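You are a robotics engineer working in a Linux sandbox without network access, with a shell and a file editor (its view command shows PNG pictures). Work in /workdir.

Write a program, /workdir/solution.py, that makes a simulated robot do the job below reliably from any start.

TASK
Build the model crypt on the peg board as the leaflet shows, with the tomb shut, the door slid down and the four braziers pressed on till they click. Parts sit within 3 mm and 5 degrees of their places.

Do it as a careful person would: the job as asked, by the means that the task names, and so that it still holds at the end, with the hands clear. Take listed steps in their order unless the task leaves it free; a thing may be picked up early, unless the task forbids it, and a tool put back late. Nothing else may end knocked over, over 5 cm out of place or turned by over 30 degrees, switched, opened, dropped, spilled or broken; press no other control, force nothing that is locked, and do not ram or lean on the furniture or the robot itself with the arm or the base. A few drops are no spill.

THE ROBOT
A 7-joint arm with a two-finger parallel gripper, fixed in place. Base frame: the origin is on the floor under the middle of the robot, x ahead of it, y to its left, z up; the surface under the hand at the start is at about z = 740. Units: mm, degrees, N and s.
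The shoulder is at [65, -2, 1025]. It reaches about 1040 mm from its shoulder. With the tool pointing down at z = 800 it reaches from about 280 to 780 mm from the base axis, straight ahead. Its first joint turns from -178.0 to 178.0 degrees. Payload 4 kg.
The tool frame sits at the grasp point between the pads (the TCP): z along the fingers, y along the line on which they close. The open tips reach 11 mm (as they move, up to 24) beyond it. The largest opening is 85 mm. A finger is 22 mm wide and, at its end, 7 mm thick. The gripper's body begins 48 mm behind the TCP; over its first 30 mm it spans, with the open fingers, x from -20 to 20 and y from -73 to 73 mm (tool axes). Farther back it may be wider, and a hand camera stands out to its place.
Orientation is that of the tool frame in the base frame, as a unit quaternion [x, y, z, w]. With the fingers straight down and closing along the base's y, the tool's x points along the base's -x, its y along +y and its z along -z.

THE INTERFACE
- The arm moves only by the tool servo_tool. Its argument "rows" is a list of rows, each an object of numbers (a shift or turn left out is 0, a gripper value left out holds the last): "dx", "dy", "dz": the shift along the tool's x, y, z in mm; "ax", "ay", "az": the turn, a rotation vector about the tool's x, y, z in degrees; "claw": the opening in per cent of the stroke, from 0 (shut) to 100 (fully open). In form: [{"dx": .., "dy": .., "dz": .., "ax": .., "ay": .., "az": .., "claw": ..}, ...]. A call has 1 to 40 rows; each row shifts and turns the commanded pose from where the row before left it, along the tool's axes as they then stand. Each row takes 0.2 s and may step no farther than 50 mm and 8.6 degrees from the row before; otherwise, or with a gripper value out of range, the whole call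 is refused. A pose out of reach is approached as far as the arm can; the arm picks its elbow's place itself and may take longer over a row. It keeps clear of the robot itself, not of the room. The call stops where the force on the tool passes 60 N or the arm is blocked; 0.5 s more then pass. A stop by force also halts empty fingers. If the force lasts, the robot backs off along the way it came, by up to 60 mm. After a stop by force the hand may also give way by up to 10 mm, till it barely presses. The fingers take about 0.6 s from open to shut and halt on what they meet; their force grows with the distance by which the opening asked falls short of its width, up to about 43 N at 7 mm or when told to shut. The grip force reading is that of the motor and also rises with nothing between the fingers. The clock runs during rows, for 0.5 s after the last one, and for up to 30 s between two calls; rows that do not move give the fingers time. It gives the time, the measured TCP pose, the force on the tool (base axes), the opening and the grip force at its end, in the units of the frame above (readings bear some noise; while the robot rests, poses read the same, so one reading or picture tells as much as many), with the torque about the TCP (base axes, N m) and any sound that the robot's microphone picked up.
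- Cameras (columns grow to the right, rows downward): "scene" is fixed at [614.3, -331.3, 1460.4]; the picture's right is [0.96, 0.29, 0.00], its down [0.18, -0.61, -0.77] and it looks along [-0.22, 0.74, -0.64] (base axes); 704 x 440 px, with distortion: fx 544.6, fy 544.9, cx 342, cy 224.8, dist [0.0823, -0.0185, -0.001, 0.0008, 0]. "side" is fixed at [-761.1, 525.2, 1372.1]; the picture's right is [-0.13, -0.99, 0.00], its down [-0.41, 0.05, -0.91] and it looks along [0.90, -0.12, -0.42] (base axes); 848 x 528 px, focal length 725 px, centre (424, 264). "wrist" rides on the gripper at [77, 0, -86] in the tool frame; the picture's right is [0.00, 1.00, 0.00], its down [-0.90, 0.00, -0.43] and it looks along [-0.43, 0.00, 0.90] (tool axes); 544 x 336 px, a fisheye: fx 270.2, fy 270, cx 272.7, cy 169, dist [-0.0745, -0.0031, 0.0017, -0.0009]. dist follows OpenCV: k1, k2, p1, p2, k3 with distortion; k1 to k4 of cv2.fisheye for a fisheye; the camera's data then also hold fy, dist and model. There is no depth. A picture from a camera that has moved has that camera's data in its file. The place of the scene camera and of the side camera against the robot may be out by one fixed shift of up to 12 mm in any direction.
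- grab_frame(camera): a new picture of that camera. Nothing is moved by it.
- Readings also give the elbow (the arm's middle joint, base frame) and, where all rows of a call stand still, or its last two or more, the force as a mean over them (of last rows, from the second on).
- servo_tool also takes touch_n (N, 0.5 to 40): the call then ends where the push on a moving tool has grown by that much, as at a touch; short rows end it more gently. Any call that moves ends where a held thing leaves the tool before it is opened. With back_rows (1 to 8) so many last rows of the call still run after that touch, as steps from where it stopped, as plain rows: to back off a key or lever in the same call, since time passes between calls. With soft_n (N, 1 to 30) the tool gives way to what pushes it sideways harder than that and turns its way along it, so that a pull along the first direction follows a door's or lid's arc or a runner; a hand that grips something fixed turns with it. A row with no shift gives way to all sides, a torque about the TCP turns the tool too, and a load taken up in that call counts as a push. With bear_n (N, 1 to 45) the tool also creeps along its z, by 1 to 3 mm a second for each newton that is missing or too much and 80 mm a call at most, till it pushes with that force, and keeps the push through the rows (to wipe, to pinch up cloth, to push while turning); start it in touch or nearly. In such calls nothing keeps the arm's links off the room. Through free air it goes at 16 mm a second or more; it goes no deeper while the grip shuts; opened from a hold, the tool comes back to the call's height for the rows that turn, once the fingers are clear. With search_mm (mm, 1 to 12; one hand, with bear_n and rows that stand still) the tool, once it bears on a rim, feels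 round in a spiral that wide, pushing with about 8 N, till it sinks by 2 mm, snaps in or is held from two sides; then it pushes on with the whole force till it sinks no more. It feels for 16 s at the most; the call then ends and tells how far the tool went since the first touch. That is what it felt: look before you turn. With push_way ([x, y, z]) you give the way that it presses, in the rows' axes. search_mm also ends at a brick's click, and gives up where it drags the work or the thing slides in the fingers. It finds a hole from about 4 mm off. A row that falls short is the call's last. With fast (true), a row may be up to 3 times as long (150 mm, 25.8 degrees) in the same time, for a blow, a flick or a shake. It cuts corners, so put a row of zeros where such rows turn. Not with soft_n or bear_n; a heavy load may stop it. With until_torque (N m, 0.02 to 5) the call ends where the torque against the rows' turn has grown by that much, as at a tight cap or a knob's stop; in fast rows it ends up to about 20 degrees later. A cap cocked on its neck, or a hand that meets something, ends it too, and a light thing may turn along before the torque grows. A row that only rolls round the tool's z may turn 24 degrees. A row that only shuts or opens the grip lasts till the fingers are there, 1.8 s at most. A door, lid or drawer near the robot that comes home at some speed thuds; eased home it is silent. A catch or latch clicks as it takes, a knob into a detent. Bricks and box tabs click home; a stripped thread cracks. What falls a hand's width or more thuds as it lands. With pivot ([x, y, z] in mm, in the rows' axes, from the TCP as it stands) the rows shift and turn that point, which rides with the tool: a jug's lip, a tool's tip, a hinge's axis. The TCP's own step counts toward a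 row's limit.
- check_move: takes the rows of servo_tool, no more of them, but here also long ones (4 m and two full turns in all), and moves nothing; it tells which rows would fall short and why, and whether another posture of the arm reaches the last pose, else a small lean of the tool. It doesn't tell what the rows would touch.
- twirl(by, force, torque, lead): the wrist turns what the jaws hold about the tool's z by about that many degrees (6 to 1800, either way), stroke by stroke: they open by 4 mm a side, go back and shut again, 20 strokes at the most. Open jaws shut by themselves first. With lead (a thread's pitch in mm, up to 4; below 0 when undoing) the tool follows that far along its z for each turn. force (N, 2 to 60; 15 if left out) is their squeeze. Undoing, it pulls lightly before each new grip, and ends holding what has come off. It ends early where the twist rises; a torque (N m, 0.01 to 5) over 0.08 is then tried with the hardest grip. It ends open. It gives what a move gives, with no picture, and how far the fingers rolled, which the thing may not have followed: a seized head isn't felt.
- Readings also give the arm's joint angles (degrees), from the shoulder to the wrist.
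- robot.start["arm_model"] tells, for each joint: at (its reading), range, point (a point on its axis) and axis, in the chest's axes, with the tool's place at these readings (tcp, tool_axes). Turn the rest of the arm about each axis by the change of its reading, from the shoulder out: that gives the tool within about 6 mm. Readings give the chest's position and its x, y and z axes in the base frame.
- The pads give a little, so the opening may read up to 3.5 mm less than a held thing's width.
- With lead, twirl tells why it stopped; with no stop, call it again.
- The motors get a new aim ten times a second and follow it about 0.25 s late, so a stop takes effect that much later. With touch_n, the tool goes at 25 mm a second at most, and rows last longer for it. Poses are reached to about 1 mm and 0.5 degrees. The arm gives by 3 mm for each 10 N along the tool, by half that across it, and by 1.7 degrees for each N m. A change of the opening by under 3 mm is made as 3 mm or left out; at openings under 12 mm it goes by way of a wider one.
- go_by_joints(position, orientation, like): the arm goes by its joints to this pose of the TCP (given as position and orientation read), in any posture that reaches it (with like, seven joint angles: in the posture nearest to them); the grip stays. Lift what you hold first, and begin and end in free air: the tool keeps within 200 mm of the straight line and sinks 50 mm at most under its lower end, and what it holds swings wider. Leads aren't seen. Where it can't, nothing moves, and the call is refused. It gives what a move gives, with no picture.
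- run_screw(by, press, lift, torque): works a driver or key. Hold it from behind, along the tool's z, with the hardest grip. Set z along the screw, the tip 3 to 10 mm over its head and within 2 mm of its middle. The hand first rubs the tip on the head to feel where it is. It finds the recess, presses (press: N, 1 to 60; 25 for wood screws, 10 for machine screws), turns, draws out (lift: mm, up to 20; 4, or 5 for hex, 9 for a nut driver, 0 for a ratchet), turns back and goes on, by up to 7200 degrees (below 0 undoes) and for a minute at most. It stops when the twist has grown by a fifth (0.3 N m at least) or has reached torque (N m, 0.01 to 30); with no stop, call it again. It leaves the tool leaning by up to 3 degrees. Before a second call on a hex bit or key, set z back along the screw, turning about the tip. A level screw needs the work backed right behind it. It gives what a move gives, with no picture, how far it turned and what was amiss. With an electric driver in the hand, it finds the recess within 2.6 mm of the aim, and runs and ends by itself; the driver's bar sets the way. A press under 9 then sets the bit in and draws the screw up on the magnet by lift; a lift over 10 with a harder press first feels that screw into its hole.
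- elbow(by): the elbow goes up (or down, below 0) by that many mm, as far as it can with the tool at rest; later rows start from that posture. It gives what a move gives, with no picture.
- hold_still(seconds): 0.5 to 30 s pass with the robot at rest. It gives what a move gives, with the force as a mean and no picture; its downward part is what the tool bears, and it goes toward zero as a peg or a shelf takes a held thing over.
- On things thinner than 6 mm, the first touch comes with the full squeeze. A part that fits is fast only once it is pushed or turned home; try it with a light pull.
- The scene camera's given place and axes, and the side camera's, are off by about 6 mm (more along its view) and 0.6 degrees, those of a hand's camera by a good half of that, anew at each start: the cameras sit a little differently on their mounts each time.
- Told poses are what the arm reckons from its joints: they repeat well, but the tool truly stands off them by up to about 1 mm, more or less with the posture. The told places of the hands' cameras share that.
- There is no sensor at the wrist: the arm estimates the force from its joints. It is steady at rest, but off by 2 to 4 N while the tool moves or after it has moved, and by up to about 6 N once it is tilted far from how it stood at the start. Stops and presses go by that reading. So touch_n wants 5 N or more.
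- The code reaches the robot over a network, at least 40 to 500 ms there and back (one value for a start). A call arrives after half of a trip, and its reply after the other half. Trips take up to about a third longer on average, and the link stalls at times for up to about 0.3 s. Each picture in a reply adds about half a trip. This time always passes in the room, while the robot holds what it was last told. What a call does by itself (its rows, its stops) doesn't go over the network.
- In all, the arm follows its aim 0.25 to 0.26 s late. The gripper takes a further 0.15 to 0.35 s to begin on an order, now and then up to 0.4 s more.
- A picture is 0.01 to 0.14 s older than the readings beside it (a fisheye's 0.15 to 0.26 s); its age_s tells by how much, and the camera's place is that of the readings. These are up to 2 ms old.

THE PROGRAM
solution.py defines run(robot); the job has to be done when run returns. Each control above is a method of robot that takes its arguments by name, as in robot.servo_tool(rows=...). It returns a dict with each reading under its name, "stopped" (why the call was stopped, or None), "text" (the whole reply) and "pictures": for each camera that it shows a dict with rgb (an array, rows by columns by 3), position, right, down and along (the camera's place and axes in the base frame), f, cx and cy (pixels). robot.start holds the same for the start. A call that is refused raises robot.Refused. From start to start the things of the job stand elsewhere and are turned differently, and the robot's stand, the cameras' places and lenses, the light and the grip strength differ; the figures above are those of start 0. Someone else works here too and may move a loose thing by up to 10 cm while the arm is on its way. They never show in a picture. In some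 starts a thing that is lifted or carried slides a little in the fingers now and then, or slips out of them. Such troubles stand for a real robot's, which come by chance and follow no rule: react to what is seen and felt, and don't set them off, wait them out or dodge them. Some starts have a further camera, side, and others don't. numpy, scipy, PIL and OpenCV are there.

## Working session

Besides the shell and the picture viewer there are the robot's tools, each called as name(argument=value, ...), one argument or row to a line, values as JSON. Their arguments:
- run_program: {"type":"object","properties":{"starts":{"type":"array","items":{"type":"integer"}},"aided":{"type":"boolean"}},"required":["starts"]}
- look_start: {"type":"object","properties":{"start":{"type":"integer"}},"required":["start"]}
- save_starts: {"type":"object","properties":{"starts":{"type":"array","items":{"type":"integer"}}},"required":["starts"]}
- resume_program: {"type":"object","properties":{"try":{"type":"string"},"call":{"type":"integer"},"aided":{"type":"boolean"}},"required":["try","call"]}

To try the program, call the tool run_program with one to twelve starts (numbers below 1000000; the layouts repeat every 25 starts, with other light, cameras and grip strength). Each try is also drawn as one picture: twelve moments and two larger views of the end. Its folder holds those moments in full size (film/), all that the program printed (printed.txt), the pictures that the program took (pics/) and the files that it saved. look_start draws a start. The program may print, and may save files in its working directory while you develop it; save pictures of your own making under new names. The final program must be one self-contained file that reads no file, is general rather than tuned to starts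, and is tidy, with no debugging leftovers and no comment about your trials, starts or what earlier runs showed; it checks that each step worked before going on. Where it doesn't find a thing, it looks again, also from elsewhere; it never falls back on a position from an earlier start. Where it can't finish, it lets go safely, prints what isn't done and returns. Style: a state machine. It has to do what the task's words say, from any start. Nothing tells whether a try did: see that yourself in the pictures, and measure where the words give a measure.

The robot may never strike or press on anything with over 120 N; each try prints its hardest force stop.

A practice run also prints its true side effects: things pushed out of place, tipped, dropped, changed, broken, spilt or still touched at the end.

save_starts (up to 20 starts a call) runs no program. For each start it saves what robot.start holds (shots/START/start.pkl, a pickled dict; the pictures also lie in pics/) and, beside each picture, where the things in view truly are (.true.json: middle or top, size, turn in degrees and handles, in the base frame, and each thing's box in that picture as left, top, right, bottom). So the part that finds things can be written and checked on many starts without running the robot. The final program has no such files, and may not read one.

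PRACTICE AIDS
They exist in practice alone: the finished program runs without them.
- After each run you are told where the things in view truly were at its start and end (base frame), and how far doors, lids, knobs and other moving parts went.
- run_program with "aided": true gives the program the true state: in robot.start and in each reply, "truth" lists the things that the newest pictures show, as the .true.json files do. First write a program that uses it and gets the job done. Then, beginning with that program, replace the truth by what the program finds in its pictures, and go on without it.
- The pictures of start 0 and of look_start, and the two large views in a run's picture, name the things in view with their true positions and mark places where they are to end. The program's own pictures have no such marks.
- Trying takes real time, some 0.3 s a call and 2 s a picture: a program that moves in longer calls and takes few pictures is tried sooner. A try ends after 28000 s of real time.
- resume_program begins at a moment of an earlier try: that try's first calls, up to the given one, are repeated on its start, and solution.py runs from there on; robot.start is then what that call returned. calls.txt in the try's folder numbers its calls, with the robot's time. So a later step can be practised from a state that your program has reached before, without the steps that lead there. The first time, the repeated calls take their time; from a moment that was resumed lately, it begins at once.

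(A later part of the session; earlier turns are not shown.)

```bash
cd /workdir && cat src/00_head.py src/10_models.py src/15_hand.py
```

```text
"""Builds the model crypt on the peg board, step by step as its leaflet shows.

The hand's camera finds the parts by their outlines against the green mat. A planner
picks a grasp that is clear both where a part lies and where it belongs, and sets the
part down in between when there is none. Every step is checked by sight and by feel.
Lengths are in mm, angles in degrees, forces in N.
"""
import enum
import functools
import itertools
from collections import Counter, namedtuple

import cv2
import numpy as np
from scipy.optimize import least_squares
from scipy.spatial import ConvexHull
from scipy.spatial.transform import Rotation


# ---------------------------------------------------------------- poses and shapes

def pose(x=0.0, y=0.0, z=0.0, yaw=0.0, pitch=0.0, roll=0.0):
    """A 4 x 4 transform: a shift, then turns about z, y and x."""
    angles = np.radians([yaw, pitch, roll])
    (cz, cy, cx), (sz, sy, sx) = np.cos(angles), np.sin(angles)
    return np.array([[cz * cy, cz * sy * sx - sz * cx, cz * sy * cx + sz * sx, x],
                     [sz * cy, sz * sy * sx + cz * cx, sz * sy * cx - cz * sx, y],
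                     [-sy, cy * sx, cy * cx, z],
                     [0.0, 0.0, 0.0, 1.0]])


def to_pose(vector):
    """The transform for a shift and a rotation vector."""
    frame = np.eye(4)
    frame[:3, :3] = cv2.Rodrigues(np.radians(vector[3:]))[0]
    frame[:3, 3] = vector[:3]
    return frame


def to_vector(frame):
    """The shift and the rotation vector of a transform."""
    return np.r_[frame[:3, 3], Rotation.from_matrix(frame[:3, :3]).as_rotvec(degrees=True)]


def inverse(frame):
    return np.linalg.inv(frame)


def apply(frame, points):
    return np.asarray(points, float) @ frame[:3, :3].T + frame[:3, 3]


def distance(a, b):
    """How far apart two poses are, and by what angle they differ."""
    step = to_vector(inverse(a) @ b)
    return np.linalg.norm(step[:3]), np.linalg.norm(step[3:])


def unit(vectors):
    return vectors / np.maximum(np.linalg.norm(vectors, axis=-1, keepdims=True), 1e-12)


class Solid:
    """A convex piece of a thing, given by its corners."""

    def __init__(self, corners, material):
        self.corners = np.asarray(corners, float)
        self.material = material
        self.planes = np.unique(ConvexHull(self.corners).equations.round(5), axis=0)
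        low, high = self.corners.min(0), self.corners.max(0)
        self.centre, self.half = (low + high) / 2, (high - low) / 2
        self.radius = np.linalg.norm(self.half)

    def cast(self, origin, rays):
        """The distance at which each ray meets the solid; infinite for a miss."""
        depth = np.full(len(rays), np.inf)
        toward = self.centre - origin
        near = np.flatnonzero(rays @ toward > np.sqrt(max(toward @ toward - self.radius ** 2, 0)))
        slope = rays[near] @ self.planes[:, :3].T
        slope[np.abs(slope) < 1e-9] = 1e-9
        reach = -(self.planes[:, :3] @ origin + self.planes[:, 3]) / slope
        enter = np.where(slope < 0, reach, 0).max(1)
        leave = np.where(slope > 0, reach, np.inf).min(1)
        depth[near] = np.where(enter < leave, enter, np.inf)
        return depth

    def rim(self, origin, spacing):
        """Points along the outline seen from origin, each with its outward direction."""
        along = unit(self.centre - origin)
        across = unit(np.cross(along, [0.31, 0.52, 0.05]))
        rays = self.corners - origin
        flat = rays @ np.array([across, np.cross(along, across)]).T / np.maximum(rays @ along, 1)[:, None]
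        ring = self.corners[cv2.convexHull(np.float32(flat * 1e3), returnPoints=False)[:, 0]]
        sides = np.roll(ring, -1, 0) - ring
        outward = unit(np.cross(ring - origin, sides))
        outward *= np.sign(np.sum(outward * (ring - self.corners.mean(0)), 1))[:, None]
        lengths = np.linalg.norm(sides, axis=1)
        ends = np.cumsum(lengths)
        marks = np.arange(spacing / 2, ends[-1], spacing)
        side = np.searchsorted(ends, marks)
        share = 1 - (ends[side] - marks) / lengths[side]
        return ring[side] + share[:, None] * sides[side], outward[side]


def block(xs, ys, zs, material='stone'):
    return Solid(list(itertools.product(xs, ys, zs)), material)


def drum(radii, heights, material, x=0.0, y=0.0):
    """An upright round solid with the given radius at each height."""
    turn = np.linspace(0, 2 * np.pi, 16, endpoint=False)
    return Solid([(x + r * np.cos(a), y + r * np.sin(a), z) for r, z in zip(radii, heights) for a in turn],
                 material)


def cast(solids, frame, origin, rays):
    """For each ray the distance to the nearest of the posed solids, and that solid's number."""
    origin, rays = apply(inverse(frame), origin), rays @ frame[:3, :3]
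    depths = np.array([solid.cast(origin, rays) for solid in solids])
    return depths.min(0), depths.argmin(0)


class Boxes:
    """Oriented boxes, for telling whether things would touch."""

    def __init__(self, frames, halves):
        self.frames, self.halves = np.reshape(frames, (-1, 4, 4)), np.reshape(halves, (-1, 3))

    @staticmethod
    def around(solids, margin=0.0):
        return Boxes([pose(*s.centre) for s in solids], [s.half + margin for s in solids])

    @staticmethod
    def join(groups):
        return Boxes(np.concatenate([g.frames for g in groups]), np.concatenate([g.halves for g in groups]))

    def at(self, frames):
        """The boxes carried to one pose, or to each of several."""
        frames = np.reshape(frames, (-1, 1, 4, 4))
        return Boxes(frames @ self.frames, np.tile(self.halves, (len(frames), 1)))

    def corners(self):
        signs = np.array(list(itertools.product((-1, 1), repeat=3)))
        return (np.einsum('nij,nkj->nki', self.frames[:, :3, :3], self.halves[:, None] * signs)
                + self.frames[:, None, :3, 3]).reshape(-1, 3)

    def bounds(self):
        return self.frames[:, :3, 3], np.einsum('nij,nj->ni', np.abs(self.frames[:, :3, :3]), self.halves)

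    def gap(self, other, enough=10.0):
        """The least gap to the other boxes, up to enough; below zero where they overlap."""
        (mine, my_size), (theirs, their_size) = self.bounds(), other.bounds()
        a, b = np.nonzero(np.all(np.abs(mine[:, None] - theirs) < my_size[:, None] + their_size + enough, 2))
        if not len(a):
            return enough
        axes_a, axes_b = (f[:, :3, :3].transpose(0, 2, 1) for f in (self.frames[a], other.frames[b]))
        crossed = np.cross(axes_a[:, :, None], axes_b[:, None]).reshape(-1, 9, 3)
        axes = np.concatenate([axes_a, axes_b, unit(crossed + 1e-7 * axes_a[:, :1])], 1)
        apart = np.abs(np.einsum('nkj,nj->nk', axes, theirs[b] - mine[a]))
        for own, halves in ((axes_a, self.halves[a]), (axes_b, other.halves[b])):
            apart -= np.einsum('nki,ni->nk', np.abs(axes @ own.transpose(0, 2, 1)), halves)
        return min(enough, apart.max(1).min())


# ---------------------------------------------------------------- the kit

EDGE = 25.4          # half a tile
PITCH = 51.8         # from peg to peg
WALL_Y = 19.9        # the middle of a tile's wall
PIN = 17.4           # a corner's pin, from the middle of its tile
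BOARD_HEIGHT = 14.0
BASE, STONES, THICK = (-EDGE, EDGE), (-24.7, 24.7), (15.1, 25.0)

TILE = [block(BASE, BASE, (0, 5), 'wood'), block(STONES, STONES, (5, 11.6))]
STAND = [block((-27.5, 27.5), (-18, 18), (-4, 20), 'wood')]
PEGS = np.array([(i * PITCH, j * PITCH, 3.6) for i in (-1, 0, 1) for j in (-1, 0, 1)])
BOARD = [block((-92, 92), (-104, 92), (-BOARD_HEIGHT, 0), 'board'),
         block((-19, 19), (-103, -78), (0, 5)), block((-19, 19), (-91, -78), (5, 10))]
BOARD += [block((x - 6.5, x + 6.5), (y - 6.5, y + 6.5), (0, 5.5), 'cream') for x, y, _ in PEGS]

SOLIDS = {
    'floor': TILE + [block((-4.2, 4.2), (-11, 11), (11, 18))],
    'wall': TILE + [block(STONES, THICK, (11, 63))],
    'doorway': TILE + [block((side * 17, side * 24.2), (14.6, 25.2), (11, 52.5)) for side in (-1, 1)]
    + [block((side * 13.2, side * 17), (14.6, 25.2), (11, 52)) for side in (-1, 1)],
    'corner': TILE + [block((-25, 24.7), THICK, (11, 63)), block((-25, -15.1), (-24.7, 25), (11, 63)),
                      block((-25.1, -9.4), (9.4, 25.1), (11, 67)), drum((3, 3), (67, 74), 'stone', -PIN, PIN)],
    'tomb': [block((-12, 12), (-21, 21), (0, 3), 'cream')]
    + [block((side * 8, side * 12), (-21, 21), (3, 18), 'cream') for side in (-1, 1)]
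    + [block((-8, 8), (side * 17, side * 21), (3, 18), 'cream') for side in (-1, 1)],
    'lid': [block((-7.5, 7.5), (-16.5, 16.5), (0, 4.3), 'cream'), block((-13, 13), (-22, 22), (4.3, 10.3), 'cream'),
            Solid([(-7.5, 0, 10.3), (7.5, 0, 10.3), (0, -16, 10.3), (0, 16, 10.3), (0, 0, 13)], 'gold')],
    'door': [block((-15, 15), (-2, 2), (0, 40), 'plank'), block((-24.2, 24.2), (-4.9, 4.9), (40, 50.2))],
    'brazier': [drum((8, 8), (0, 11), 'black'), drum((8, 9, 9), (11, 15, 16.6), 'black'),
                drum((7.8, 6, 0.5), (16.6, 20, 29), 'flame')],
}
IN_STAND = pose(z=4)

Slot = namedtuple('Slot', 'kind x y z yaw')    # on the board: its origin is the centre peg, the doorstep is at -y
SLOTS = [Slot('floor', 0, 0, 0, 0), Slot('tomb', 0, 0, 13, 0), Slot('lid', 0, 0, 27.1, 0),
         Slot('wall', 0, PITCH, 0, 0), Slot('wall', -PITCH, 0, 0, 90), Slot('wall', PITCH, 0, 0, -90),
         Slot('doorway', 0, -PITCH, 0, 180),
         Slot('corner', -PITCH, PITCH, 0, 0), Slot('corner', -PITCH, -PITCH, 0, 90),
         Slot('corner', PITCH, -PITCH, 0, 180), Slot('corner', PITCH, PITCH, 0, -90),
         Slot('door', 0, -PITCH - WALL_Y, 13, 0)]
SLOTS += [Slot('brazier', i * (PITCH + PIN), j * (PITCH + PIN), 67, 0) for i in (-1, 1) for j in (-1, 1)]
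FLOOR_JOINTS = np.array([(x, -10.6, 12) for x in range(7, 23, 2)] + [(9.5, -y, 12) for y in range(13, 23, 2)])

# Log ratios of red and blue to green and log brightness against the mat: their means, then their spreads.
MATERIALS = {
    'stone': ((0.0, 0.0, 0.25), (0.07, 0.08, 0.6)),
    'board': ((0.0, 0.02, -0.25), (0.07, 0.07, 0.3)),
    'cream': ((0.04, -0.16, 0.45), (0.08, 0.08, 0.6)),
    'wood': ((0.09, -0.28, 0.1), (0.15, 0.14, 0.6)),
    'gold': ((0.16, -0.52, 0.3), (0.15, 0.25, 0.6)),
    'plank': ((0.22, -0.33, -0.8), (0.15, 0.2, 0.5)),
    'black': ((-0.02, -0.06, -0.55), (0.17, 0.17, 0.45)),
    'flame': ((0.47, -0.72, 0.15), (0.22, 0.3, 0.5)),
}


def resting_poses(kind):
    """The ways in which a part can lie on a table at z = 0, its usual one first."""
    if kind == 'brazier':
        return [pose(z=9, pitch=84) @ pose(z=-14.5), pose()]
    solids = SOLIDS[kind]
    middle = np.average([s.centre for s in solids], 0, [s.half.prod() for s in solids])
    hull = ConvexHull(np.concatenate([s.corners for s in solids]))
    rests = [pose()]
    for plane in sorted(hull.equations, key=lambda p: -p[:3] @ middle - p[3]):
        down, height = plane[:3], -plane[:3] @ middle - plane[3]
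        foot = middle + height * down
        if (hull.equations @ np.r_[foot, 1]).max() < 0.1 and all(rest[2, :3] @ down > -0.99 for rest in rests):
            rest = np.eye(4)
            rest[:3, :3] = Rotation.align_vectors([[0, 0, -1]], [down])[0].as_matrix()
            rests.append(pose(z=height) @ rest @ pose(*-middle))
    return rests


class Thing:
    """Something on the table: its solids, their pose, and the room to leave round them."""

    def __init__(self, solids, frame, margin):
        self.solids, self.pose, self.margin = solids, frame, margin

    @property
    def place(self):
        return apply(self.pose, np.mean([s.centre for s in self.solids], 0))

    def boxes(self, caution=1.0):
        return Boxes.around(self.solids, caution * self.margin).at(self.pose)


class Part(Thing):
    """A loose part of the kit; an upright door comes with the stand that holds it."""

    def __init__(self, kind, frame, quality=0.0):
        self.kind, self.quality = kind, quality
        self.in_stand = kind == 'door' and frame[2, 2] > 0.95
        super().__init__(SOLIDS[kind] + (STAND if self.in_stand else []), frame, 2.5)


USUAL_RESTS = [(kind, IN_STAND if kind == 'door' else resting_poses(kind)[0]) for kind in SOLIDS]
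FALLEN_RESTS = [(kind, rest) for kind in SOLIDS for rest in resting_poses(kind)[1:]]


# ---------------------------------------------------------------- the hand and the arm

CAMERA = pose(77, 0, -86, pitch=-25.45)    # in the tool's frame; it looks along its z
FULLY_OPEN = 85.0
HOUSING = [block((-20, 20), (-40, 40), (-80, -48)), block((-42, 42), (-42, 42), (-150, -78)),
           block((40, 98), (-20, 20), (-125, -72)), block((0, 90), (-50, 50), (-185, -135)),
           block((-74, -38), (-19, 19), (-130, -76)), block((-49, 49), (-35, 35), (-365, -140)),
           block((-35, 35), (-49, 49), (-365, -140)), block((-75, 75), (-75, 75), (-365, -255))]
SHOULDER = np.array([60.0, 0.0, 1024.8])
UPPER_ARM, FOREARM, HAND = 420.8, 314.3, 309.5

# The joints but the third, which stays near zero: the range that is used, and how wide its uneasy ends are.
LOWEST_JOINTS = np.array([-60, -60, 16, -100, 15, -162])
HIGHEST_JOINTS = np.array([150, 120, 138, 100, 110, 162])
UNEASY = np.array([10, 10, 20, 40, 15, 45])


def bearing(point):
    """The direction in which the shoulder sees a point."""
    return np.degrees(np.arctan2(point[1] - SHOULDER[1], point[0] - SHOULDER[0]))


def around_shoulder(radius, direction, z):
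    return np.r_[SHOULDER[:2] + radius * pose(yaw=direction)[:2, 0], z]


def tip_reach(opening):
    """How far the finger tips stand out beyond the grasp point."""
    return np.sqrt(57.15 ** 2 - (opening / 2 - 4.9) ** 2) - 33.0


@functools.lru_cache(maxsize=None)
def finger_solids(opening):
    """Pads, their carriers and the links of both fingers, in the tool's frame."""
    face, tip = opening / 2, tip_reach(opening)
    solids = []
    for side in (-1, 1):
        for width, inner, outer, back, front in ((11, 0, 7.5, 38, 0), (13.5, 3, 14, 45, 19), (19.5, 1, 15, 58, 37),
                                                 (14, 10, 33, 60, 36)):
            solids.append(block((-width, width), (side * (face + inner), side * (face + outer)),
                                (tip - back, tip - front), 'black'))
        solids.append(block((-20, 20), (side * 8, side * (62 + opening / 8)), (-95, tip - 56), 'black'))
    return solids


@functools.lru_cache(maxsize=None)
def hand_boxes(opening):
    return Boxes.join([Boxes.around(finger_solids(opening)), Boxes.around(HOUSING, 3)])


@functools.lru_cache(maxsize=None)
def hand_corners(opening):
    corners = hand_boxes(opening).corners()
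    return corners[ConvexHull(corners).vertices]


def tool_pose(joints):
    swing, lift, bend, twist, flex, roll = joints
    return pose(*SHOULDER, yaw=swing, pitch=lift) @ pose(z=UPPER_ARM, pitch=bend) \
        @ pose(z=FOREARM, yaw=-twist, pitch=flex) @ pose(z=HAND, yaw=180 - roll)


def joints_for(tools):
    """The joint angles for one tool pose or for many, with the elbow up."""
    def corner(a, b, opposite):
        return np.arccos(np.clip((a ** 2 + b ** 2 - opposite ** 2) / (2 * a * b), -1, 1))

    wrist = tools[..., :3, 3] - HAND * tools[..., :3, 2] - SHOULDER
    span = np.linalg.norm(wrist, axis=-1)
    swing = np.arctan2(wrist[..., 1], wrist[..., 0])
    lift = np.arccos(wrist[..., 2] / span) - corner(UPPER_ARM, span, FOREARM)
    bend = np.pi - corner(UPPER_ARM, FOREARM, span)
    forearm = Rotation.from_euler('ZY', np.stack([swing, lift + bend], -1)).as_matrix()
    hand = np.swapaxes(forearm, -1, -2) @ tools[..., :3, :3]
    twist = -np.arctan2(hand[..., 1, 2], hand[..., 0, 2])
    flex = np.arccos(np.clip(hand[..., 2, 2], -1, 1))
    roll = np.arctan2(hand[..., 2, 1], hand[..., 2, 0])
    return np.degrees(np.stack([swing, lift, bend, twist, flex, roll], -1))


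def strain(tools):
    """Zero for tool poses that the arm reaches with ease, more near its limits, infinite beyond them."""
    joints = joints_for(tools)
    spare = np.minimum(joints - LOWEST_JOINTS, HIGHEST_JOINTS - joints) / UNEASY
    return np.where(spare.min(-1) < 0, np.inf, np.sum(np.clip(1 - spare, 0, 1) ** 2, -1))


def leaned(tool):
    """The tool pose, leaning about its grasp point as far as it takes to bring the wrist within reach."""
    radial = pose(*tool[:3, 3], yaw=bearing(tool[:3, 3]))
    for lean in np.arange(0, 45, 0.5):
        result = radial @ pose(pitch=-lean) @ inverse(radial) @ tool
        if joints_for(result)[2] >= LOWEST_JOINTS[2]:
            break
    return result


def raised(tool, height):
    return leaned(pose(z=height) @ tool)
```

```bash
cd /workdir && cat src/20_view.py src/30_board.py src/35_track.py src/45_world.py
```

```text
# ---------------------------------------------------------------- seeing

MAT_COLOUR = np.float32([66, 110, 91])
BLOOM = 1.35    # pixels by which an edge spreads to its darker side, per unit of log brightness


def colour_features(rgb):
    red, green, blue = np.moveaxis(np.log(np.float32(rgb) + 8), -1, 0)
    return np.stack([red - green, blue - green, green - np.log(MAT_COLOUR[1] + 8)], -1)


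def likeness(features, material):
    mean, spread = MATERIALS[material]
    return np.exp(-0.5 * np.sum(((features - mean) / spread) ** 2, -1))


def camera_pose(picture):
    frame = pose(*picture['position'])
    axes = np.transpose([picture[name] for name in ('right', 'down', 'along')])
    frame[:3, :3] = Rotation.from_matrix(axes).as_matrix()
    return frame


class View:
    """A picture of the hand's fisheye camera, with its colours balanced on the mat."""

    def __init__(self, picture, tool, opening, correction):
        self.focal = np.array([picture['f'], picture['fy']])
        self.middle = np.array([picture['cx'], picture['cy']])
        self.lens = np.r_[np.asarray(picture['dist'])[::-1], 1.0]
        self.told, self.tool = camera_pose(picture), tool
        self.correct(correction)

        rgb = np.float32(picture['rgb'])
        red, green, blue = cv2.split(rgb)
        sure = (red < 0.75 * green) & (blue < green) & (blue > 0.6 * green) & (green > 30)
        self.rgb = rgb * MAT_COLOUR / np.median(rgb[sure], 0) if sure.sum() > 1000 else rgb
        red, green, blue = cv2.split(self.rgb)
        self.light = np.log(0.3 * red + 0.6 * green + 0.1 * blue + 8)
        self.green = green - 0.6 * red - 0.4 * blue
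        self.matness = np.minimum(self.green / 0.31, (green - red) / 0.4) / (green + 12)

        mat = np.uint8(self.matness > 0.45)
        self.into_mat = cv2.distanceTransform(mat, cv2.DIST_L2, 3) - cv2.distanceTransform(1 - mat, cv2.DIST_L2, 3)
        self.colour = colour_features(self.rgb)

        rows, columns = np.indices(red.shape)
        inside = np.hypot(columns - self.middle[0], rows - self.middle[1]) < 0.97 * self.focal[0]
        self.open = np.float32(inside & (self.mask(finger_solids(opening), tool, 2) == 0))

    def correct(self, correction):
        self.pose = self.told @ correction
        self.origin = self.pose[:3, 3]

    def project(self, points):
        local = (np.asarray(points) - self.origin) @ self.pose[:3, :3]
        radius = np.hypot(local[..., 0], local[..., 1]) + 1e-9
        angle = np.minimum(np.arctan2(radius, local[..., 2]), 1.7)
        scale = angle * np.polyval(self.lens, angle ** 2) / radius
        return local[..., :2] * scale[..., None] * self.focal + self.middle

    def rays(self, pixels):
        flat = (np.asarray(pixels, float) - self.middle) / self.focal
        angle = radius = np.linalg.norm(flat, axis=-1) + 1e-9
        for _ in range(6):
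            angle = radius / np.polyval(self.lens, angle ** 2)
        local = np.concatenate([flat * (np.sin(angle) / radius)[..., None], np.cos(angle)[..., None]], -1)
        return local @ self.pose[:3, :3].T

    @staticmethod
    def sample(image, pixels):
        """The image's values at a list or a grid of pixel places; zero outside it."""
        grid = np.float32(pixels if pixels.ndim == 3 else pixels[None])
        values = cv2.remap(image, grid[..., 0], grid[..., 1], cv2.INTER_LINEAR)
        return values if pixels.ndim == 3 else values[0]

    def shows(self, points):
        """Whether the points lie in the picture and clear of the fingers."""
        return self.sample(self.open, self.project(points)) > 0.99

    def mask(self, solids, frame, grow=0):
        """The pixels that the posed solids cover, grown or shrunk by some pixels."""
        image = np.zeros(self.green.shape, np.uint8)
        origin = apply(inverse(frame), self.origin)
        for solid in solids:
            ring = self.project(apply(frame, solid.rim(origin, max(1.0, solid.radius / 40))[0]))
            cv2.fillPoly(image, [np.int32(np.round(ring * 8))], 1, shift=3)
        kernel = cv2.getStructuringElement(cv2.MORPH_ELLIPSE, (2 * abs(grow) + 1,) * 2)
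        return (cv2.dilate if grow > 0 else cv2.erode)(image, kernel)

    def hide(self, solids, frame):
        """Leaves a posed thing out of the picture, like the fingers."""
        self.open = self.open * (1 - self.mask(solids, frame, 4))

    def faces(self, solids, frame, most):
        """Up to so many pixels within a posed thing, with the point and the solid that each shows."""
        pixels = np.argwhere(self.mask(solids, frame, -1) * self.open)[:, ::-1]
        pixels = pixels[::len(pixels) // most + 1]
        rays = self.rays(pixels)
        depth, number = cast(solids, frame, self.origin, rays)
        hit = np.isfinite(depth)
        return pixels[hit], self.origin + rays[hit] * depth[hit, None], number[hit]

    def outline(self, solids, frame, spacing):
        """The outline of a posed thing: points in its own frame, their pixels and outward normals."""
        origin = apply(inverse(frame), self.origin)
        points, outward = (np.concatenate(c) for c in zip(*(solid.rim(origin, spacing) for solid in solids)))
        free = np.isinf(cast(solids, np.eye(4), origin, unit(points + outward - origin))[0])
        points, outward = points[free], outward[free]
        pixels = self.project(apply(frame, points))
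        return points, pixels, unit(self.project(apply(frame, points + 0.2 * outward)) - pixels)

    def mat_edges(self, pixels, normals, reach):
        """How far out along each normal the mat begins (nan if not within reach), and where it can be seen."""
        offsets = np.arange(-2 * np.ceil(reach) - 6, 2 * np.ceil(reach) + 7) / 2
        grid = pixels[:, None] + offsets[:, None] * normals[:, None]
        mat, green, clear = self.sample(self.matness, grid) > 0.4, self.sample(self.green, grid), \
            self.sample(self.open, grid) > 0.99
        begins = ~mat[:, 5:-7] & mat[:, 6:-6] & ~mat[:, 2:-10] & mat[:, 9:-3] & clear[:, :-12] & clear[:, 12:]
        nearest = np.where(begins, np.abs(offsets[6:-6]), np.inf).argmin(1)
        each = np.arange(len(pixels))
        window = green[each[:, None], nearest[:, None] + np.arange(12)]
        inner, outer = window[:, :2].mean(1), window[:, -2:].mean(1)
        rise = np.clip((window - inner[:, None]) / np.maximum(outer - inner, 1)[:, None], -0.2, 1.2)
        found = offsets[nearest + 11] + 0.25 - 0.5 * rise.sum(1)
        light = self.sample(self.light, pixels[:, None] + (found[:, None] + [-2.2, 2.2])[..., None] * normals[:, None])
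        found -= BLOOM * (light[:, 0] - light[:, 1])
        middle = len(offsets) // 2
        return np.where(begins[each, nearest] & (outer - inner > 6), found, np.nan), \
            clear[:, middle - 6] & clear[:, middle + 6]


Fit = namedtuple('Fit', 'pose share doubt')
FLAT = np.array([4.0, 4.0, 0, 0, 0, 8.0])    # the freedom of a thing that lies on the table


def fit_outline(views, solids, frame, freedom, reaches=(5, 2.5, 1.5, 1.2), pivot=None, spacing=2.0):
    """Moves a thing till its outline lies on the edge of the mat in all views.

    freedom tells how far it may plausibly shift and turn in the axes of pivot. The result has
    the share of the visible outline that matched, and the doubt left in each of those six ways.
    """
    pivot = pose(*frame[:3, 3]) if pivot is None else pivot
    base, freedom, state = inverse(pivot) @ frame, np.asarray(freedom, float), np.zeros(6)
    loose = np.flatnonzero(freedom)
    share, doubt = 0.0, freedom.copy()
    for reach in reaches:
        matches, visible = [], 0
        for view in views:
            scale = view.focal[0] / np.linalg.norm(frame[:3, 3] - view.origin)
            points, pixels, normals = view.outline(solids, frame, spacing)
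            offsets, clear = view.mat_edges(pixels, normals, max(reach * scale, 1.5))
            good = np.isfinite(offsets)
            matches.append((view, points[good], (pixels + offsets[:, None] * normals)[good], normals[good]))
            visible += clear.sum()

        def misses(vector):
            placed = pivot @ to_pose(vector) @ base
            return np.concatenate([np.sum((view.project(apply(placed, points)) - targets) * normals, 1)
                                   for view, points, targets, normals in matches])

        for _ in range(3):
            miss = misses(state)
            if len(miss) < 8:
                return Fit(frame, 0.0, freedom)
            slopes = np.transpose([misses(state + 0.01 * np.eye(6)[k]) - miss for k in loose]) / 0.01
            weights = 0.5 / (1 + (miss / max(0.6, 0.4 * reach)) ** 2)
            normal = slopes.T @ (slopes * weights[:, None]) + np.diag(freedom[loose] ** -2)
            state[loose] -= np.linalg.solve(normal, slopes.T @ (miss * weights) + state[loose] / freedom[loose] ** 2)
        frame = pivot @ to_pose(state) @ base
        share = np.sum(np.abs(misses(state)) < 1.5) / max(visible, 1)
        doubt[loose] = np.sqrt(np.diag(np.linalg.inv(normal)))
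    return Fit(frame, share, doubt)


def surface(view, image, frame, half, step):
    """An image resampled on a square in the x-y plane of a pose, with the square's x and y."""
    axis = np.arange(-half, half + step / 2, step)
    x, y = np.meshgrid(axis, axis)
    return view.sample(image, view.project(apply(frame, np.stack([x, y, 0 * x], -1)))), x, y


def peg_pixels(view, board):
    """The pegs that a view shows well, and the pixels at which it shows them."""
    warmth = view.rgb[..., 0] - view.rgb[..., 2]
    found = []
    for peg in PEGS:
        frame = board @ pose(*peg)
        ray = view.origin - frame[:3, 3]
        if np.linalg.norm(ray) > 560 or unit(ray)[2] < 0.7:
            continue
        for half in (22, 14):
            patch, x, y = surface(view, warmth, frame, half, 0.5)
            ground, top = np.percentile(patch, [40, 97])
            weights = np.clip(((patch - ground) / max(top - ground, 15) - 0.3) / 0.4, 0, 1) + 1e-9
            frame = frame @ pose(np.average(x, weights=weights), np.average(y, weights=weights))
        if 100 < weights.sum() / 4 < 280 and surface(view, view.open, frame, 12, 2)[0].min() > 0.99:
            found.append((peg, view.project(frame[:3, 3])))
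    return np.reshape([f[0] for f in found], (-1, 3)), np.reshape([f[1] for f in found], (-1, 2))


def calibrate(views, board):
    """Finds from the pegs both how the camera sits on its mount and where the board is.

    Returns the camera's correction and the board's pose, or None if the pegs don't agree. The board's
    wider margin tells the side of the doorstep.
    """
    state = np.zeros(10)
    expected = np.array([5, 5, 5, 0.6, 0.6, 0.6, 20, 20, 0.1, 10])

    def misses(vector):
        placed, parts = board @ pose(*vector[6:]), [0.3 * vector / expected]
        for view, (pegs, pixels) in zip(views, seen):
            view.correct(to_pose(vector[:6]))
            parts.append((view.project(apply(placed, pegs)) - pixels).ravel())
        return np.concatenate(parts)

    for _ in range(2):
        seen = [peg_pixels(view, board @ pose(*state[6:])) for view in views]
        state = least_squares(misses, state, loss='soft_l1', f_scale=0.3).x
        miss = np.abs(misses(state)[10:])
    if sum(len(pegs) >= 4 for pegs, _ in seen) < 4 or np.median(miss) > 0.6:
        return None
    turns = [board @ pose(*state[6:]) @ pose(yaw=yaw) for yaw in (0, 90, 180, 270)]
    return to_pose(state[:6]), max(turns, key=lambda f: fit_outline(views, BOARD[:1], f, FLAT / 5, (2,)).share)


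class Appearance:
    """How a part looked as it was gripped, for telling later how it sits in the fingers."""

    def __init__(self, view, solids, frame):
        pixels, points, _ = view.faces(solids, frame, 2500)
        self.points = apply(inverse(frame), points)
        self.patches = np.unique(pixels // 14 @ [1, 1000], return_inverse=True)[1]
        self.colours = view.colour[pixels[:, 1], pixels[:, 0]]

    def details(self, colours, weights):
        """Colours less the mean of their patch, which leaves out the shading that comes and goes."""
        means = np.transpose([np.bincount(self.patches, weights * channel) for channel in colours.T])
        means /= np.bincount(self.patches, weights)[:, None] + 1e-6
        return unit(((colours - means[self.patches]) * weights[:, None]).ravel())

    def difference(self, view, frame):
        pixels = view.project(apply(frame, self.points))
        weights = view.sample(view.open, pixels)
        return self.details(view.sample(view.colour, pixels), weights) - self.details(self.colours, weights)

    def match(self, view, frame):
        """The correlation between the view and how the part should look at a pose."""
        if len(self.points) < 30 or view.shows(apply(frame, self.points)).mean() < 0.4:
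            return 0.0
        return 1 - 0.5 * np.sum(self.difference(view, frame) ** 2)

    def follow(self, view, grasp, opening):
        """The grasp that the view shows, from the one last known, and how well it matches."""
        pads = pose(z=tip_reach(opening) - 8)

        def slid(vector):
            return pads @ pose(vector[0], vector[3], vector[1], pitch=vector[2]) @ inverse(pads) @ inverse(grasp)

        def refined(start):
            def misses(vector):
                return np.r_[self.difference(view, view.tool @ slid(vector)), vector * (0.012, 0.012, 0.008, 0.2)]
            vector = least_squares(lambda v: misses(v - 100), start + 100, diff_step=0.002, max_nfev=15).x - 100
            return self.match(view, view.tool @ slid(vector)), tuple(vector)

        best = refined(np.zeros(4))
        if best[0] < 0.8:
            starts = np.array(list(itertools.product(range(-12, 13, 2), range(-9, 16, 3), (-16, -8, 0, 8, 16), [0])))
            order = np.argsort([-self.match(view, view.tool @ slid(start)) for start in starts])
            other = max(refined(starts[k]) for k in order[:4])
            best = other if other[0] > best[0] + 0.1 else best
        return inverse(slid(best[1])), best[0]


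class World:
    """All that is known of the table: the crypt so far, the loose parts, and whatever is in the way."""

    def __init__(self, table):
        self.table, self.board = table, None
        self.built, self.loose, self.leaflets, self.clutter, self.walls = {}, [], [], [], []
        self.bare = np.zeros((MAP_SIZE, MAP_SIZE), bool)

    def crypt(self):
        if self.board is None:
            return []
        return [Thing(BOARD, self.board, 0)] + [Thing(SOLIDS[slot.kind], self.board @ frame, 0)
                                                for slot, frame in self.built.items()]

    def things(self, but=()):
        return [t for t in self.crypt() + self.loose + self.leaflets + self.clutter if t not in but]

    def obstacles(self, but=(), floor=-20.0, caution=1.0):
        """Boxes round all things but some, round the table up to some height above it, and behind the table."""
        table = Boxes(pose(z=self.table + floor - 100), (2000, 2000, 100))
        return Boxes.join([table] + self.walls + [thing.boxes(caution) for thing in self.things(but)])

    def missing(self):
        """The kinds of which fewer parts are known than are still needed."""
        return {kind for kind in SOLIDS if sum(part.kind == kind for part in self.loose)
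                < sum(slot.kind == kind and slot not in self.built for slot in SLOTS)}

    def take_in(self, survey):
        """Replaces what was known of the loose things by what a survey shows."""
        self.leaflets = survey.leaflets(bearing(self.board[:3, 3])) or self.leaflets
        card = survey.card()
        area = survey.taken & ~card
        for thing in self.leaflets + self.crypt()[:1]:
            area &= ~survey.cover(thing)
        self.loose, self.clutter = [], []
        self.loose, area = survey.parts(survey.beyond(area, self.things()), USUAL_RESTS)
        fallen = [(kind, rest) for kind, rest in FALLEN_RESTS if kind in self.missing()]
        found, area = survey.parts(survey.beyond(area, self.things()), fallen)
        self.loose += found
        area = grown(grown(survey.beyond(area, self.things()), -2), 2)
        self.clutter = survey.columns(area) + survey.columns(card, 6)
        self.walls = survey.walls(bearing(self.board[:3, 3]))
        self.bare = survey.mat & grown(survey.top, -6)
        for part in self.loose:
            self.bare |= survey.cover(part)

    def disturbed(self, view, place):
        """Whether the view shows something new on the mat near a place."""
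        axis = np.arange(-130, 131, CELL)
        x, y = np.meshgrid(place[0] + axis, place[1] + axis)
        points = np.stack([x, y, np.full_like(x, self.table)], -1)
        bare = View.sample(np.float32(grown(self.bare, -4)), to_cells(points)) > 0.99
        bare &= unit(view.origin - points)[..., 2] > 0.55
        return bool(blobs(grown(bare & unexplained(view, self.things(), points), -2), 100))
```

```bash
cd /workdir && cat src/40_survey.py src/60_arm.py
```

```text
# ---------------------------------------------------------------- surveying the table

CELL, MAP_CORNER, MAP_SIZE = 2.0, np.array([-350.0, -450.0]), 780
LEAFLET_LEAN, LEAFLET_SECTION = 27.0, ((0, 0), (0, 315), (178, 91))


def best_views(views, point, count):
    """The nearest views that show a point well."""
    around = point + 20 * np.array([(1, 1, 0), (1, -1, 0), (-1, 1, 0), (-1, -1, 0)])
    return sorted((v for v in views if v.shows(around).all()), key=lambda v: np.linalg.norm(v.origin - point))[:count]


def brightness(views, points):
    return np.mean([view.sample(view.light, view.project(points)) for view in views])


def colour_agreement(view, solids, frame):
    """From 0 to 1, how well a view shows the colours that a posed thing should have."""
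    pixels, _, number = view.faces(solids, frame, 400)
    features = view.colour[pixels[:, 1], pixels[:, 0]]
    materials = np.array([s.material for s in solids])[number]
    names = np.unique(materials)
    if not len(names):
        return 0.0
    return np.average([likeness(features[materials == name], name).mean() for name in names],
                      weights=[np.sqrt(np.sum(materials == name)) for name in names])


def judge(views, solids, frame):
    """How much outline a posed thing explains in the views, and from 0 to 1 how well it fits them."""
    length = matched = agreement = 0.0
    for view in views:
        rings = cv2.findContours(view.mask(solids, frame), cv2.RETR_LIST, cv2.CHAIN_APPROX_NONE)[0]
        if rings:
            columns, rows = np.concatenate(rings)[:, 0].T
            weights = view.open[rows, columns] * np.linalg.norm(frame[:3, 3] - view.origin) / view.focal[0]
            offsets = view.into_mat[rows, columns]
            length += weights.sum()
            matched += weights @ (np.exp(-(offsets / 2.2) ** 4) - 2.0 * (offsets > 2.5))
        agreement += colour_agreement(view, solids, frame) / len(views)
    return matched * agreement, matched * agreement / max(length, 1)


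def floor_turned_right(views, frame):
    """Of a floor tile's four quarter turns, the one whose small stones lie where the views show them."""
    turns = [frame @ pose(yaw=yaw) for yaw in (0, 90, 180, 270)]
    return min(turns, key=lambda turned: brightness(views, apply(turned, FLOOR_JOINTS)))


def to_cells(points):
    return (np.asarray(points)[..., :2] - MAP_CORNER) / CELL


def footprint(solids, frame, shape, corner=MAP_CORNER):
    """The cells of a map that lie under a posed thing."""
    image = np.zeros(shape, np.uint8)
    for solid in solids:
        ring = cv2.convexHull(np.float32((apply(frame, solid.corners)[:, :2] - corner) / CELL))
        cv2.fillConvexPoly(image, np.int32(np.round(ring * 8)), 1, shift=3)
    return image


def grown(mask, by):
    """A mask of the map, grown (or shrunk, below zero) by some mm."""
    kernel = cv2.getStructuringElement(cv2.MORPH_ELLIPSE, (2 * int(abs(by) / CELL) + 1,) * 2)
    return (cv2.dilate if by > 0 else cv2.erode)(np.uint8(mask), kernel) > 0


def blobs(mask, least_area):
    """The connected pieces of a mask, the largest first."""
    count, labels, stats, _ = cv2.connectedComponentsWithStats(np.uint8(mask))
    areas = stats[:, cv2.CC_STAT_AREA] * CELL ** 2
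    return [labels == k for k in sorted(range(1, count), key=lambda k: -areas[k]) if areas[k] >= least_area]


class Stencil:
    """A thing's footprint at all turns, for finding where it fills a piece of the map."""

    def __init__(self, solids, rest, step):
        self.rest, self.kernels = rest, {}
        self.half = int(max(np.hypot(*apply(rest, s.corners)[:, :2].T).max() for s in solids) / CELL) + 4
        for yaw in range(0, 360, step):
            inside = footprint(solids, pose(yaw=yaw) @ rest, (2 * self.half + 1,) * 2, -self.half * CELL) > 0
            core, ring = grown(inside, -2), grown(inside, 4) & ~inside
            self.kernels[yaw] = np.float32(core / max(core.sum(), 1) - 0.5 * ring / ring.sum())

    def placings(self, blob):
        left, top, width, height = cv2.boundingRect(np.uint8(blob))
        patch = np.pad(np.float32(blob[top:top + height, left:left + width]), self.half)
        found, chosen = [], []
        for yaw, kernel in self.kernels.items():
            _, fill, _, (column, row) = cv2.minMaxLoc(cv2.matchTemplate(patch, kernel, cv2.TM_CCORR))
            found.append((fill, yaw, *(MAP_CORNER + CELL * np.array([left + column, top + row]))))
        for fill, yaw, x, y in sorted(found, reverse=True):
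            if fill > 0.68 and all(abs((yaw - other + 180) % 360 - 180) > 50 for _, _, other in chosen):
                chosen.append((x, y, yaw))
        return [pose(x, y, yaw=yaw) @ self.rest for x, y, yaw in chosen]


def best_part(views, guesses):
    """Of some guessed parts, the one that explains the views best once it is fitted; None if none fits."""
    best, best_score = None, 0.0
    for guess in guesses:
        frame = fit_outline(views[:3], guess.solids, guess.pose, FLAT, (5, 3), spacing=3).pose
        score, quality = judge(views, guess.solids, frame)
        if quality > 0.3 and score > best_score:
            best, best_score = Part(guess.kind, frame, quality), score
    if best and best.kind == 'floor' and best.pose[2, 2] > 0.9:
        best.pose = floor_turned_right(views[:3], best.pose)
    return best


def unexplained(view, things, points):
    """Which of the points on the table the view shows as neither mat nor one of the things."""
    known = np.zeros(view.open.shape, np.uint8)
    for thing in things:
        known |= view.mask(thing.solids, thing.pose)
    strange = np.float32(view.into_mat < 0) * view.open * (1 - cv2.dilate(known, np.ones((7, 7))))
    return view.sample(strange, view.project(points)) > 0.5


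class Survey:
    """What a set of views shows of the table: the bare mat, and what stands on it."""

    def __init__(self, views, table):
        self.views, self.table = views, table
        x, y = np.meshgrid(*(start + CELL * np.arange(MAP_SIZE) for start in MAP_CORNER))
        self.points = np.stack([x, y, np.full_like(x, table + 5)], -1)
        self.mat, steepest, rgb = np.zeros(x.shape, bool), np.zeros(x.shape), np.zeros(self.points.shape)
        for view in views:
            pixels = view.project(self.points)
            steep = unit(view.origin - self.points)[..., 2] * (view.sample(view.open, pixels) > 0.99)
            self.mat |= (steep > 0.6) & (view.sample(view.into_mat, pixels) > 0.9)
            better = steep > steepest
            rgb[better], steepest[better] = view.sample(view.rgb, pixels)[better], steep[better]
        self.colour = colour_features(rgb)
        self.top = np.zeros(x.shape, np.uint8)
        for mat in blobs(self.mat, 50000)[:1]:
            cv2.fillConvexPoly(self.top, cv2.convexHull(cv2.findNonZero(np.uint8(mat))), 1)
        self.taken = grown(self.top, -6) & ~self.mat

    def cover(self, thing, margin=6):
        return grown(footprint(thing.solids, thing.pose, self.mat.shape), margin)

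    def board(self):
        """A rough pose for the middle of the peg board's top, true but for quarter turns; or None."""
        dark = self.taken & grown(grown(likeness(self.colour, 'board') > 0.3, 16), -16)
        stencil = Stencil([block((-94, 94), (-94, 94), (-1, 0))], pose(z=self.table + BOARD_HEIGHT), 3)
        for blob in blobs(grown(grown(dark, -10), 10), 20000):
            for frame in stencil.placings(blob):
                return frame
        return None

    def leaflets(self, facing):
        """The leaflets, as wedges that lean back from the straight white edges that face the robot."""
        paper = (self.colour[..., 2] > 0.3) & (self.colour[..., 1] > -0.2)
        ahead = np.int32(np.round(3 * pose(yaw=facing)[1::-1, 0]))
        edge = self.taken & grown(self.mat, 2) & np.roll(self.mat, ahead, (0, 1)) & np.roll(paper, -ahead, (0, 1))
        points, found = self.points[edge & np.roll(self.taken, -5 * ahead, (0, 1))], []
        while len(points) > 50:
            lines = []
            for yaw in facing + np.arange(-40, 40, 0.5):
                depth = np.sort(points @ pose(yaw=yaw)[:3, 0])
                counts = np.searchsorted(depth, depth + 4) - np.arange(len(depth))
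                lines.append((counts.max(), yaw, depth[counts.argmax()] + 2))
            _, yaw, depth = max(lines)
            frame = pose(yaw=yaw) @ pose(depth, 0, self.table)
            behind, along, _ = apply(inverse(frame), points).T
            line = np.sort(along[np.abs(behind) < 4])
            run = max(np.split(line, np.flatnonzero(np.diff(line) > 90) + 1), key=len)
            if len(run) < 40:
                break
            wedge = Solid([(x, y, z) for x, z in LEAFLET_SECTION for y in (run[0] - 9, run[-1] + 9)], 'stone')
            found.append(Thing([wedge], frame @ pose(pitch=LEAFLET_LEAN), 6))
            points = points[(behind < -8) | (along < run[0] - 20) | (along > run[-1] + 20)]
        return found

    def walls(self, facing):
        """Boxes that stand for whatever lies beyond the far edges of the mat."""
        frames = [pose(z=self.table, yaw=facing + turn) for turn in range(-40, 41, 5)]
        return [Boxes(frame @ pose((self.points[self.top > 0] @ frame[:3, 0]).max() + 130), (100, 2000, 2000))
                for frame in frames]

    def card(self):
        """The area of the large, flat sheets of card."""
        area = np.zeros_like(self.mat)
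        for blob in blobs(grown(grown(self.taken & (likeness(self.colour, 'wood') > 0.3), -4), 4), 10000):
            area |= grown(grown(blob, 12), -6)
        return area

    def parts(self, area, rests):
        """The parts found within an area of the map, and what is left of that area."""
        stencils = [(kind, Stencil(Part(kind, rest).solids, pose(z=self.table) @ rest, 6)) for kind, rest in rests]
        parts, pieces = [], blobs(area, 100)
        while pieces:
            blob = pieces.pop()
            views = best_views(self.views, self.points[blob].mean(0), 6)
            guesses = (Part(kind, frame) for kind, stencil in stencils for frame in stencil.placings(blob))
            part = best_part(views, guesses) if views else None
            if part:
                parts.append(part)
                area = area & ~self.cover(part)
                pieces += blobs(grown(grown(blob & area, -2), 2), 100)
        return parts, area

    def beyond(self, area, things):
        """That much of an area as isn't merely hidden behind the things."""
        return area & np.any([unexplained(view, things, self.points) for view in self.views], 0)

    def columns(self, area, height=None):
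        """Upright blocks over an area of the map, as high as the views leave room for."""
        things = []
        for blob in blobs(area, 40):
            points = self.points[blob]
            squares = np.int32((points[:, :2] - points[:, :2].min(0)) // 70) @ [1, 1000]
            for square in np.unique(squares):
                cells = points[squares == square]
                (x, y), (length, width), yaw = cv2.minAreaRect(np.float32(cells[:, :2]))
                top = height or self.height_over(cells[::len(cells) // 60 + 1])
                solid = block((-length / 2 - 2, length / 2 + 2), (-width / 2 - 2, width / 2 + 2), (0, top))
                things.append(Thing([solid], pose(x, y, self.table, yaw), 3 + max(top - 100, 0) / 10))
        return things

    def height_over(self, cells):
        levels = np.arange(5, 300, 5)
        points = cells[:, None] + levels[:, None] * [0, 0, 1]
        free = np.zeros(points.shape[:2], bool)
        free[:, -1] = True
        for view in self.views:
            pixels = view.project(points)
            free |= (view.sample(view.into_mat, pixels) > 0.9) & (view.sample(view.open, pixels) > 0.99)
        return 5.0 + levels[free.argmax(1).max()]


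# ---------------------------------------------------------------- moving

GUARD = 10.0    # the push at which a move near things ends


class Blocked(Exception):
    """The hand met something where the way should be free, or can't get there."""


class Dropped(Exception):
    """The part has left the fingers."""


def line(start, goal, step, least_rows=1):
    """Poses a row apart on the straight way to the goal."""
    shift, turn = goal[:3, 3] - start[:3, 3], to_vector(inverse(start) @ goal)[3:]
    rows = max(int(max(np.linalg.norm(shift) / step, np.linalg.norm(turn) / 8.3)) + 1, least_rows)
    return [pose(*shift * k / rows) @ start @ to_pose(np.r_[0, 0, 0, turn * k / rows]) for k in range(1, rows + 1)]


class Arm:
    """The robot's controls, in terms of tool poses."""

    def __init__(self, robot):
        self.robot, self.reading = robot, robot.start
        self.aim = self.tool           # the commanded pose, from which the rows count
        self.mount = inverse(self.tool) @ camera_pose(robot.start['pictures']['wrist'])
        self.correction = np.eye(4)    # of the camera on its mount
        self.load = None               # the width of what the fingers hold
        self.clicked = False

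    @property
    def tool(self):
        frame = pose(*self.reading['position'])
        frame[:3, :3] = Rotation.from_quat(self.reading['orientation']).as_matrix()
        return frame

    @property
    def opening(self):
        return self.reading['gripper_width']

    def take(self, reading, aim=None):
        """Notes a reply. The aim is drawn toward the measured pose, so that its errors don't add up."""
        self.reading = reading
        self.aim = self.tool if aim is None or reading['stopped'] else line(aim, self.tool, np.inf, 2)[0]
        self.clicked |= any(sound in str(reading.get('heard')) for sound in ('snap', 'click'))
        if self.load and self.opening < self.load / 2:
            self.load = None
            raise Dropped()

    def look(self):
        picture = self.robot.grab_frame(camera='wrist')['pictures']['wrist']
        return View(picture, camera_pose(picture) @ inverse(self.mount), round(self.opening), self.correction)

    def follow(self, stations, step=48.0, opening=None, **options):
        """Leads the tool through the stations; tells whether nothing stopped it."""
        way = [self.aim]
        for station in stations:
            way += line(way[-1], station, step)
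        way += [way[-1]] * 2
        rows = [dict(zip(('dx', 'dy', 'dz', 'ax', 'ay', 'az'), map(float, to_vector(inverse(a) @ b))))
                for a, b in zip(way, way[1:])]
        if opening is not None:
            rows[0]['claw'] = 100 * min(opening / FULLY_OPEN, 1.0)
        for first in range(0, len(rows), 40):
            self.take(self.robot.servo_tool(rows=rows[first:first + 40], **options), way[min(first + 40, len(rows))])
            if self.reading['stopped']:
                return False
        return True

    def travel(self, stations, **options):
        """Leads the tool through free air."""
        if not self.follow(stations, **options):
            raise Blocked()

    def settle(self, goal):
        """Takes the tool the last bit of the way to a pose."""
        for _ in range(3):
            if max(distance(self.tool, goal)) < 0.8:
                return
            self.travel([goal], step=5, touch_n=GUARD)
        if max(distance(self.tool, goal)) > 2:
            raise Blocked()

    def take_posture(self, goal):
        """Goes by the joints to a pose high above the table, in the posture that the planner reckons with."""
        joints = np.insert(joints_for(goal), 2, 0)
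        self.take(self.robot.go_by_joints(position=goal[:3, 3].tolist(), like=joints.tolist(),
                                          orientation=Rotation.from_matrix(goal[:3, :3]).as_quat().tolist()))

    def set_fingers(self, opening):
        self.load = None
        self.follow([], opening=opening)

    def grip(self, width):
        """Shuts the fingers; tells whether they hold something of that width."""
        self.set_fingers(0)
        self.load = width if abs(self.opening - width) < 3 else None
        return self.load is not None

    def feel_down(self, depth, force, step=1.5):
        """Lowers the tool till it meets that force, by the depth at most; tells whether it met it."""
        return not self.follow([pose(z=-depth) @ self.aim], step, touch_n=force)

    def feel_round(self, reach, force):
        """Bears down and circles till the part sinks, then pushes it home."""
        self.follow([], bear_n=force, search_mm=reach, push_way=(-self.tool[2, :3]).tolist())
        self.aim = self.tool
```

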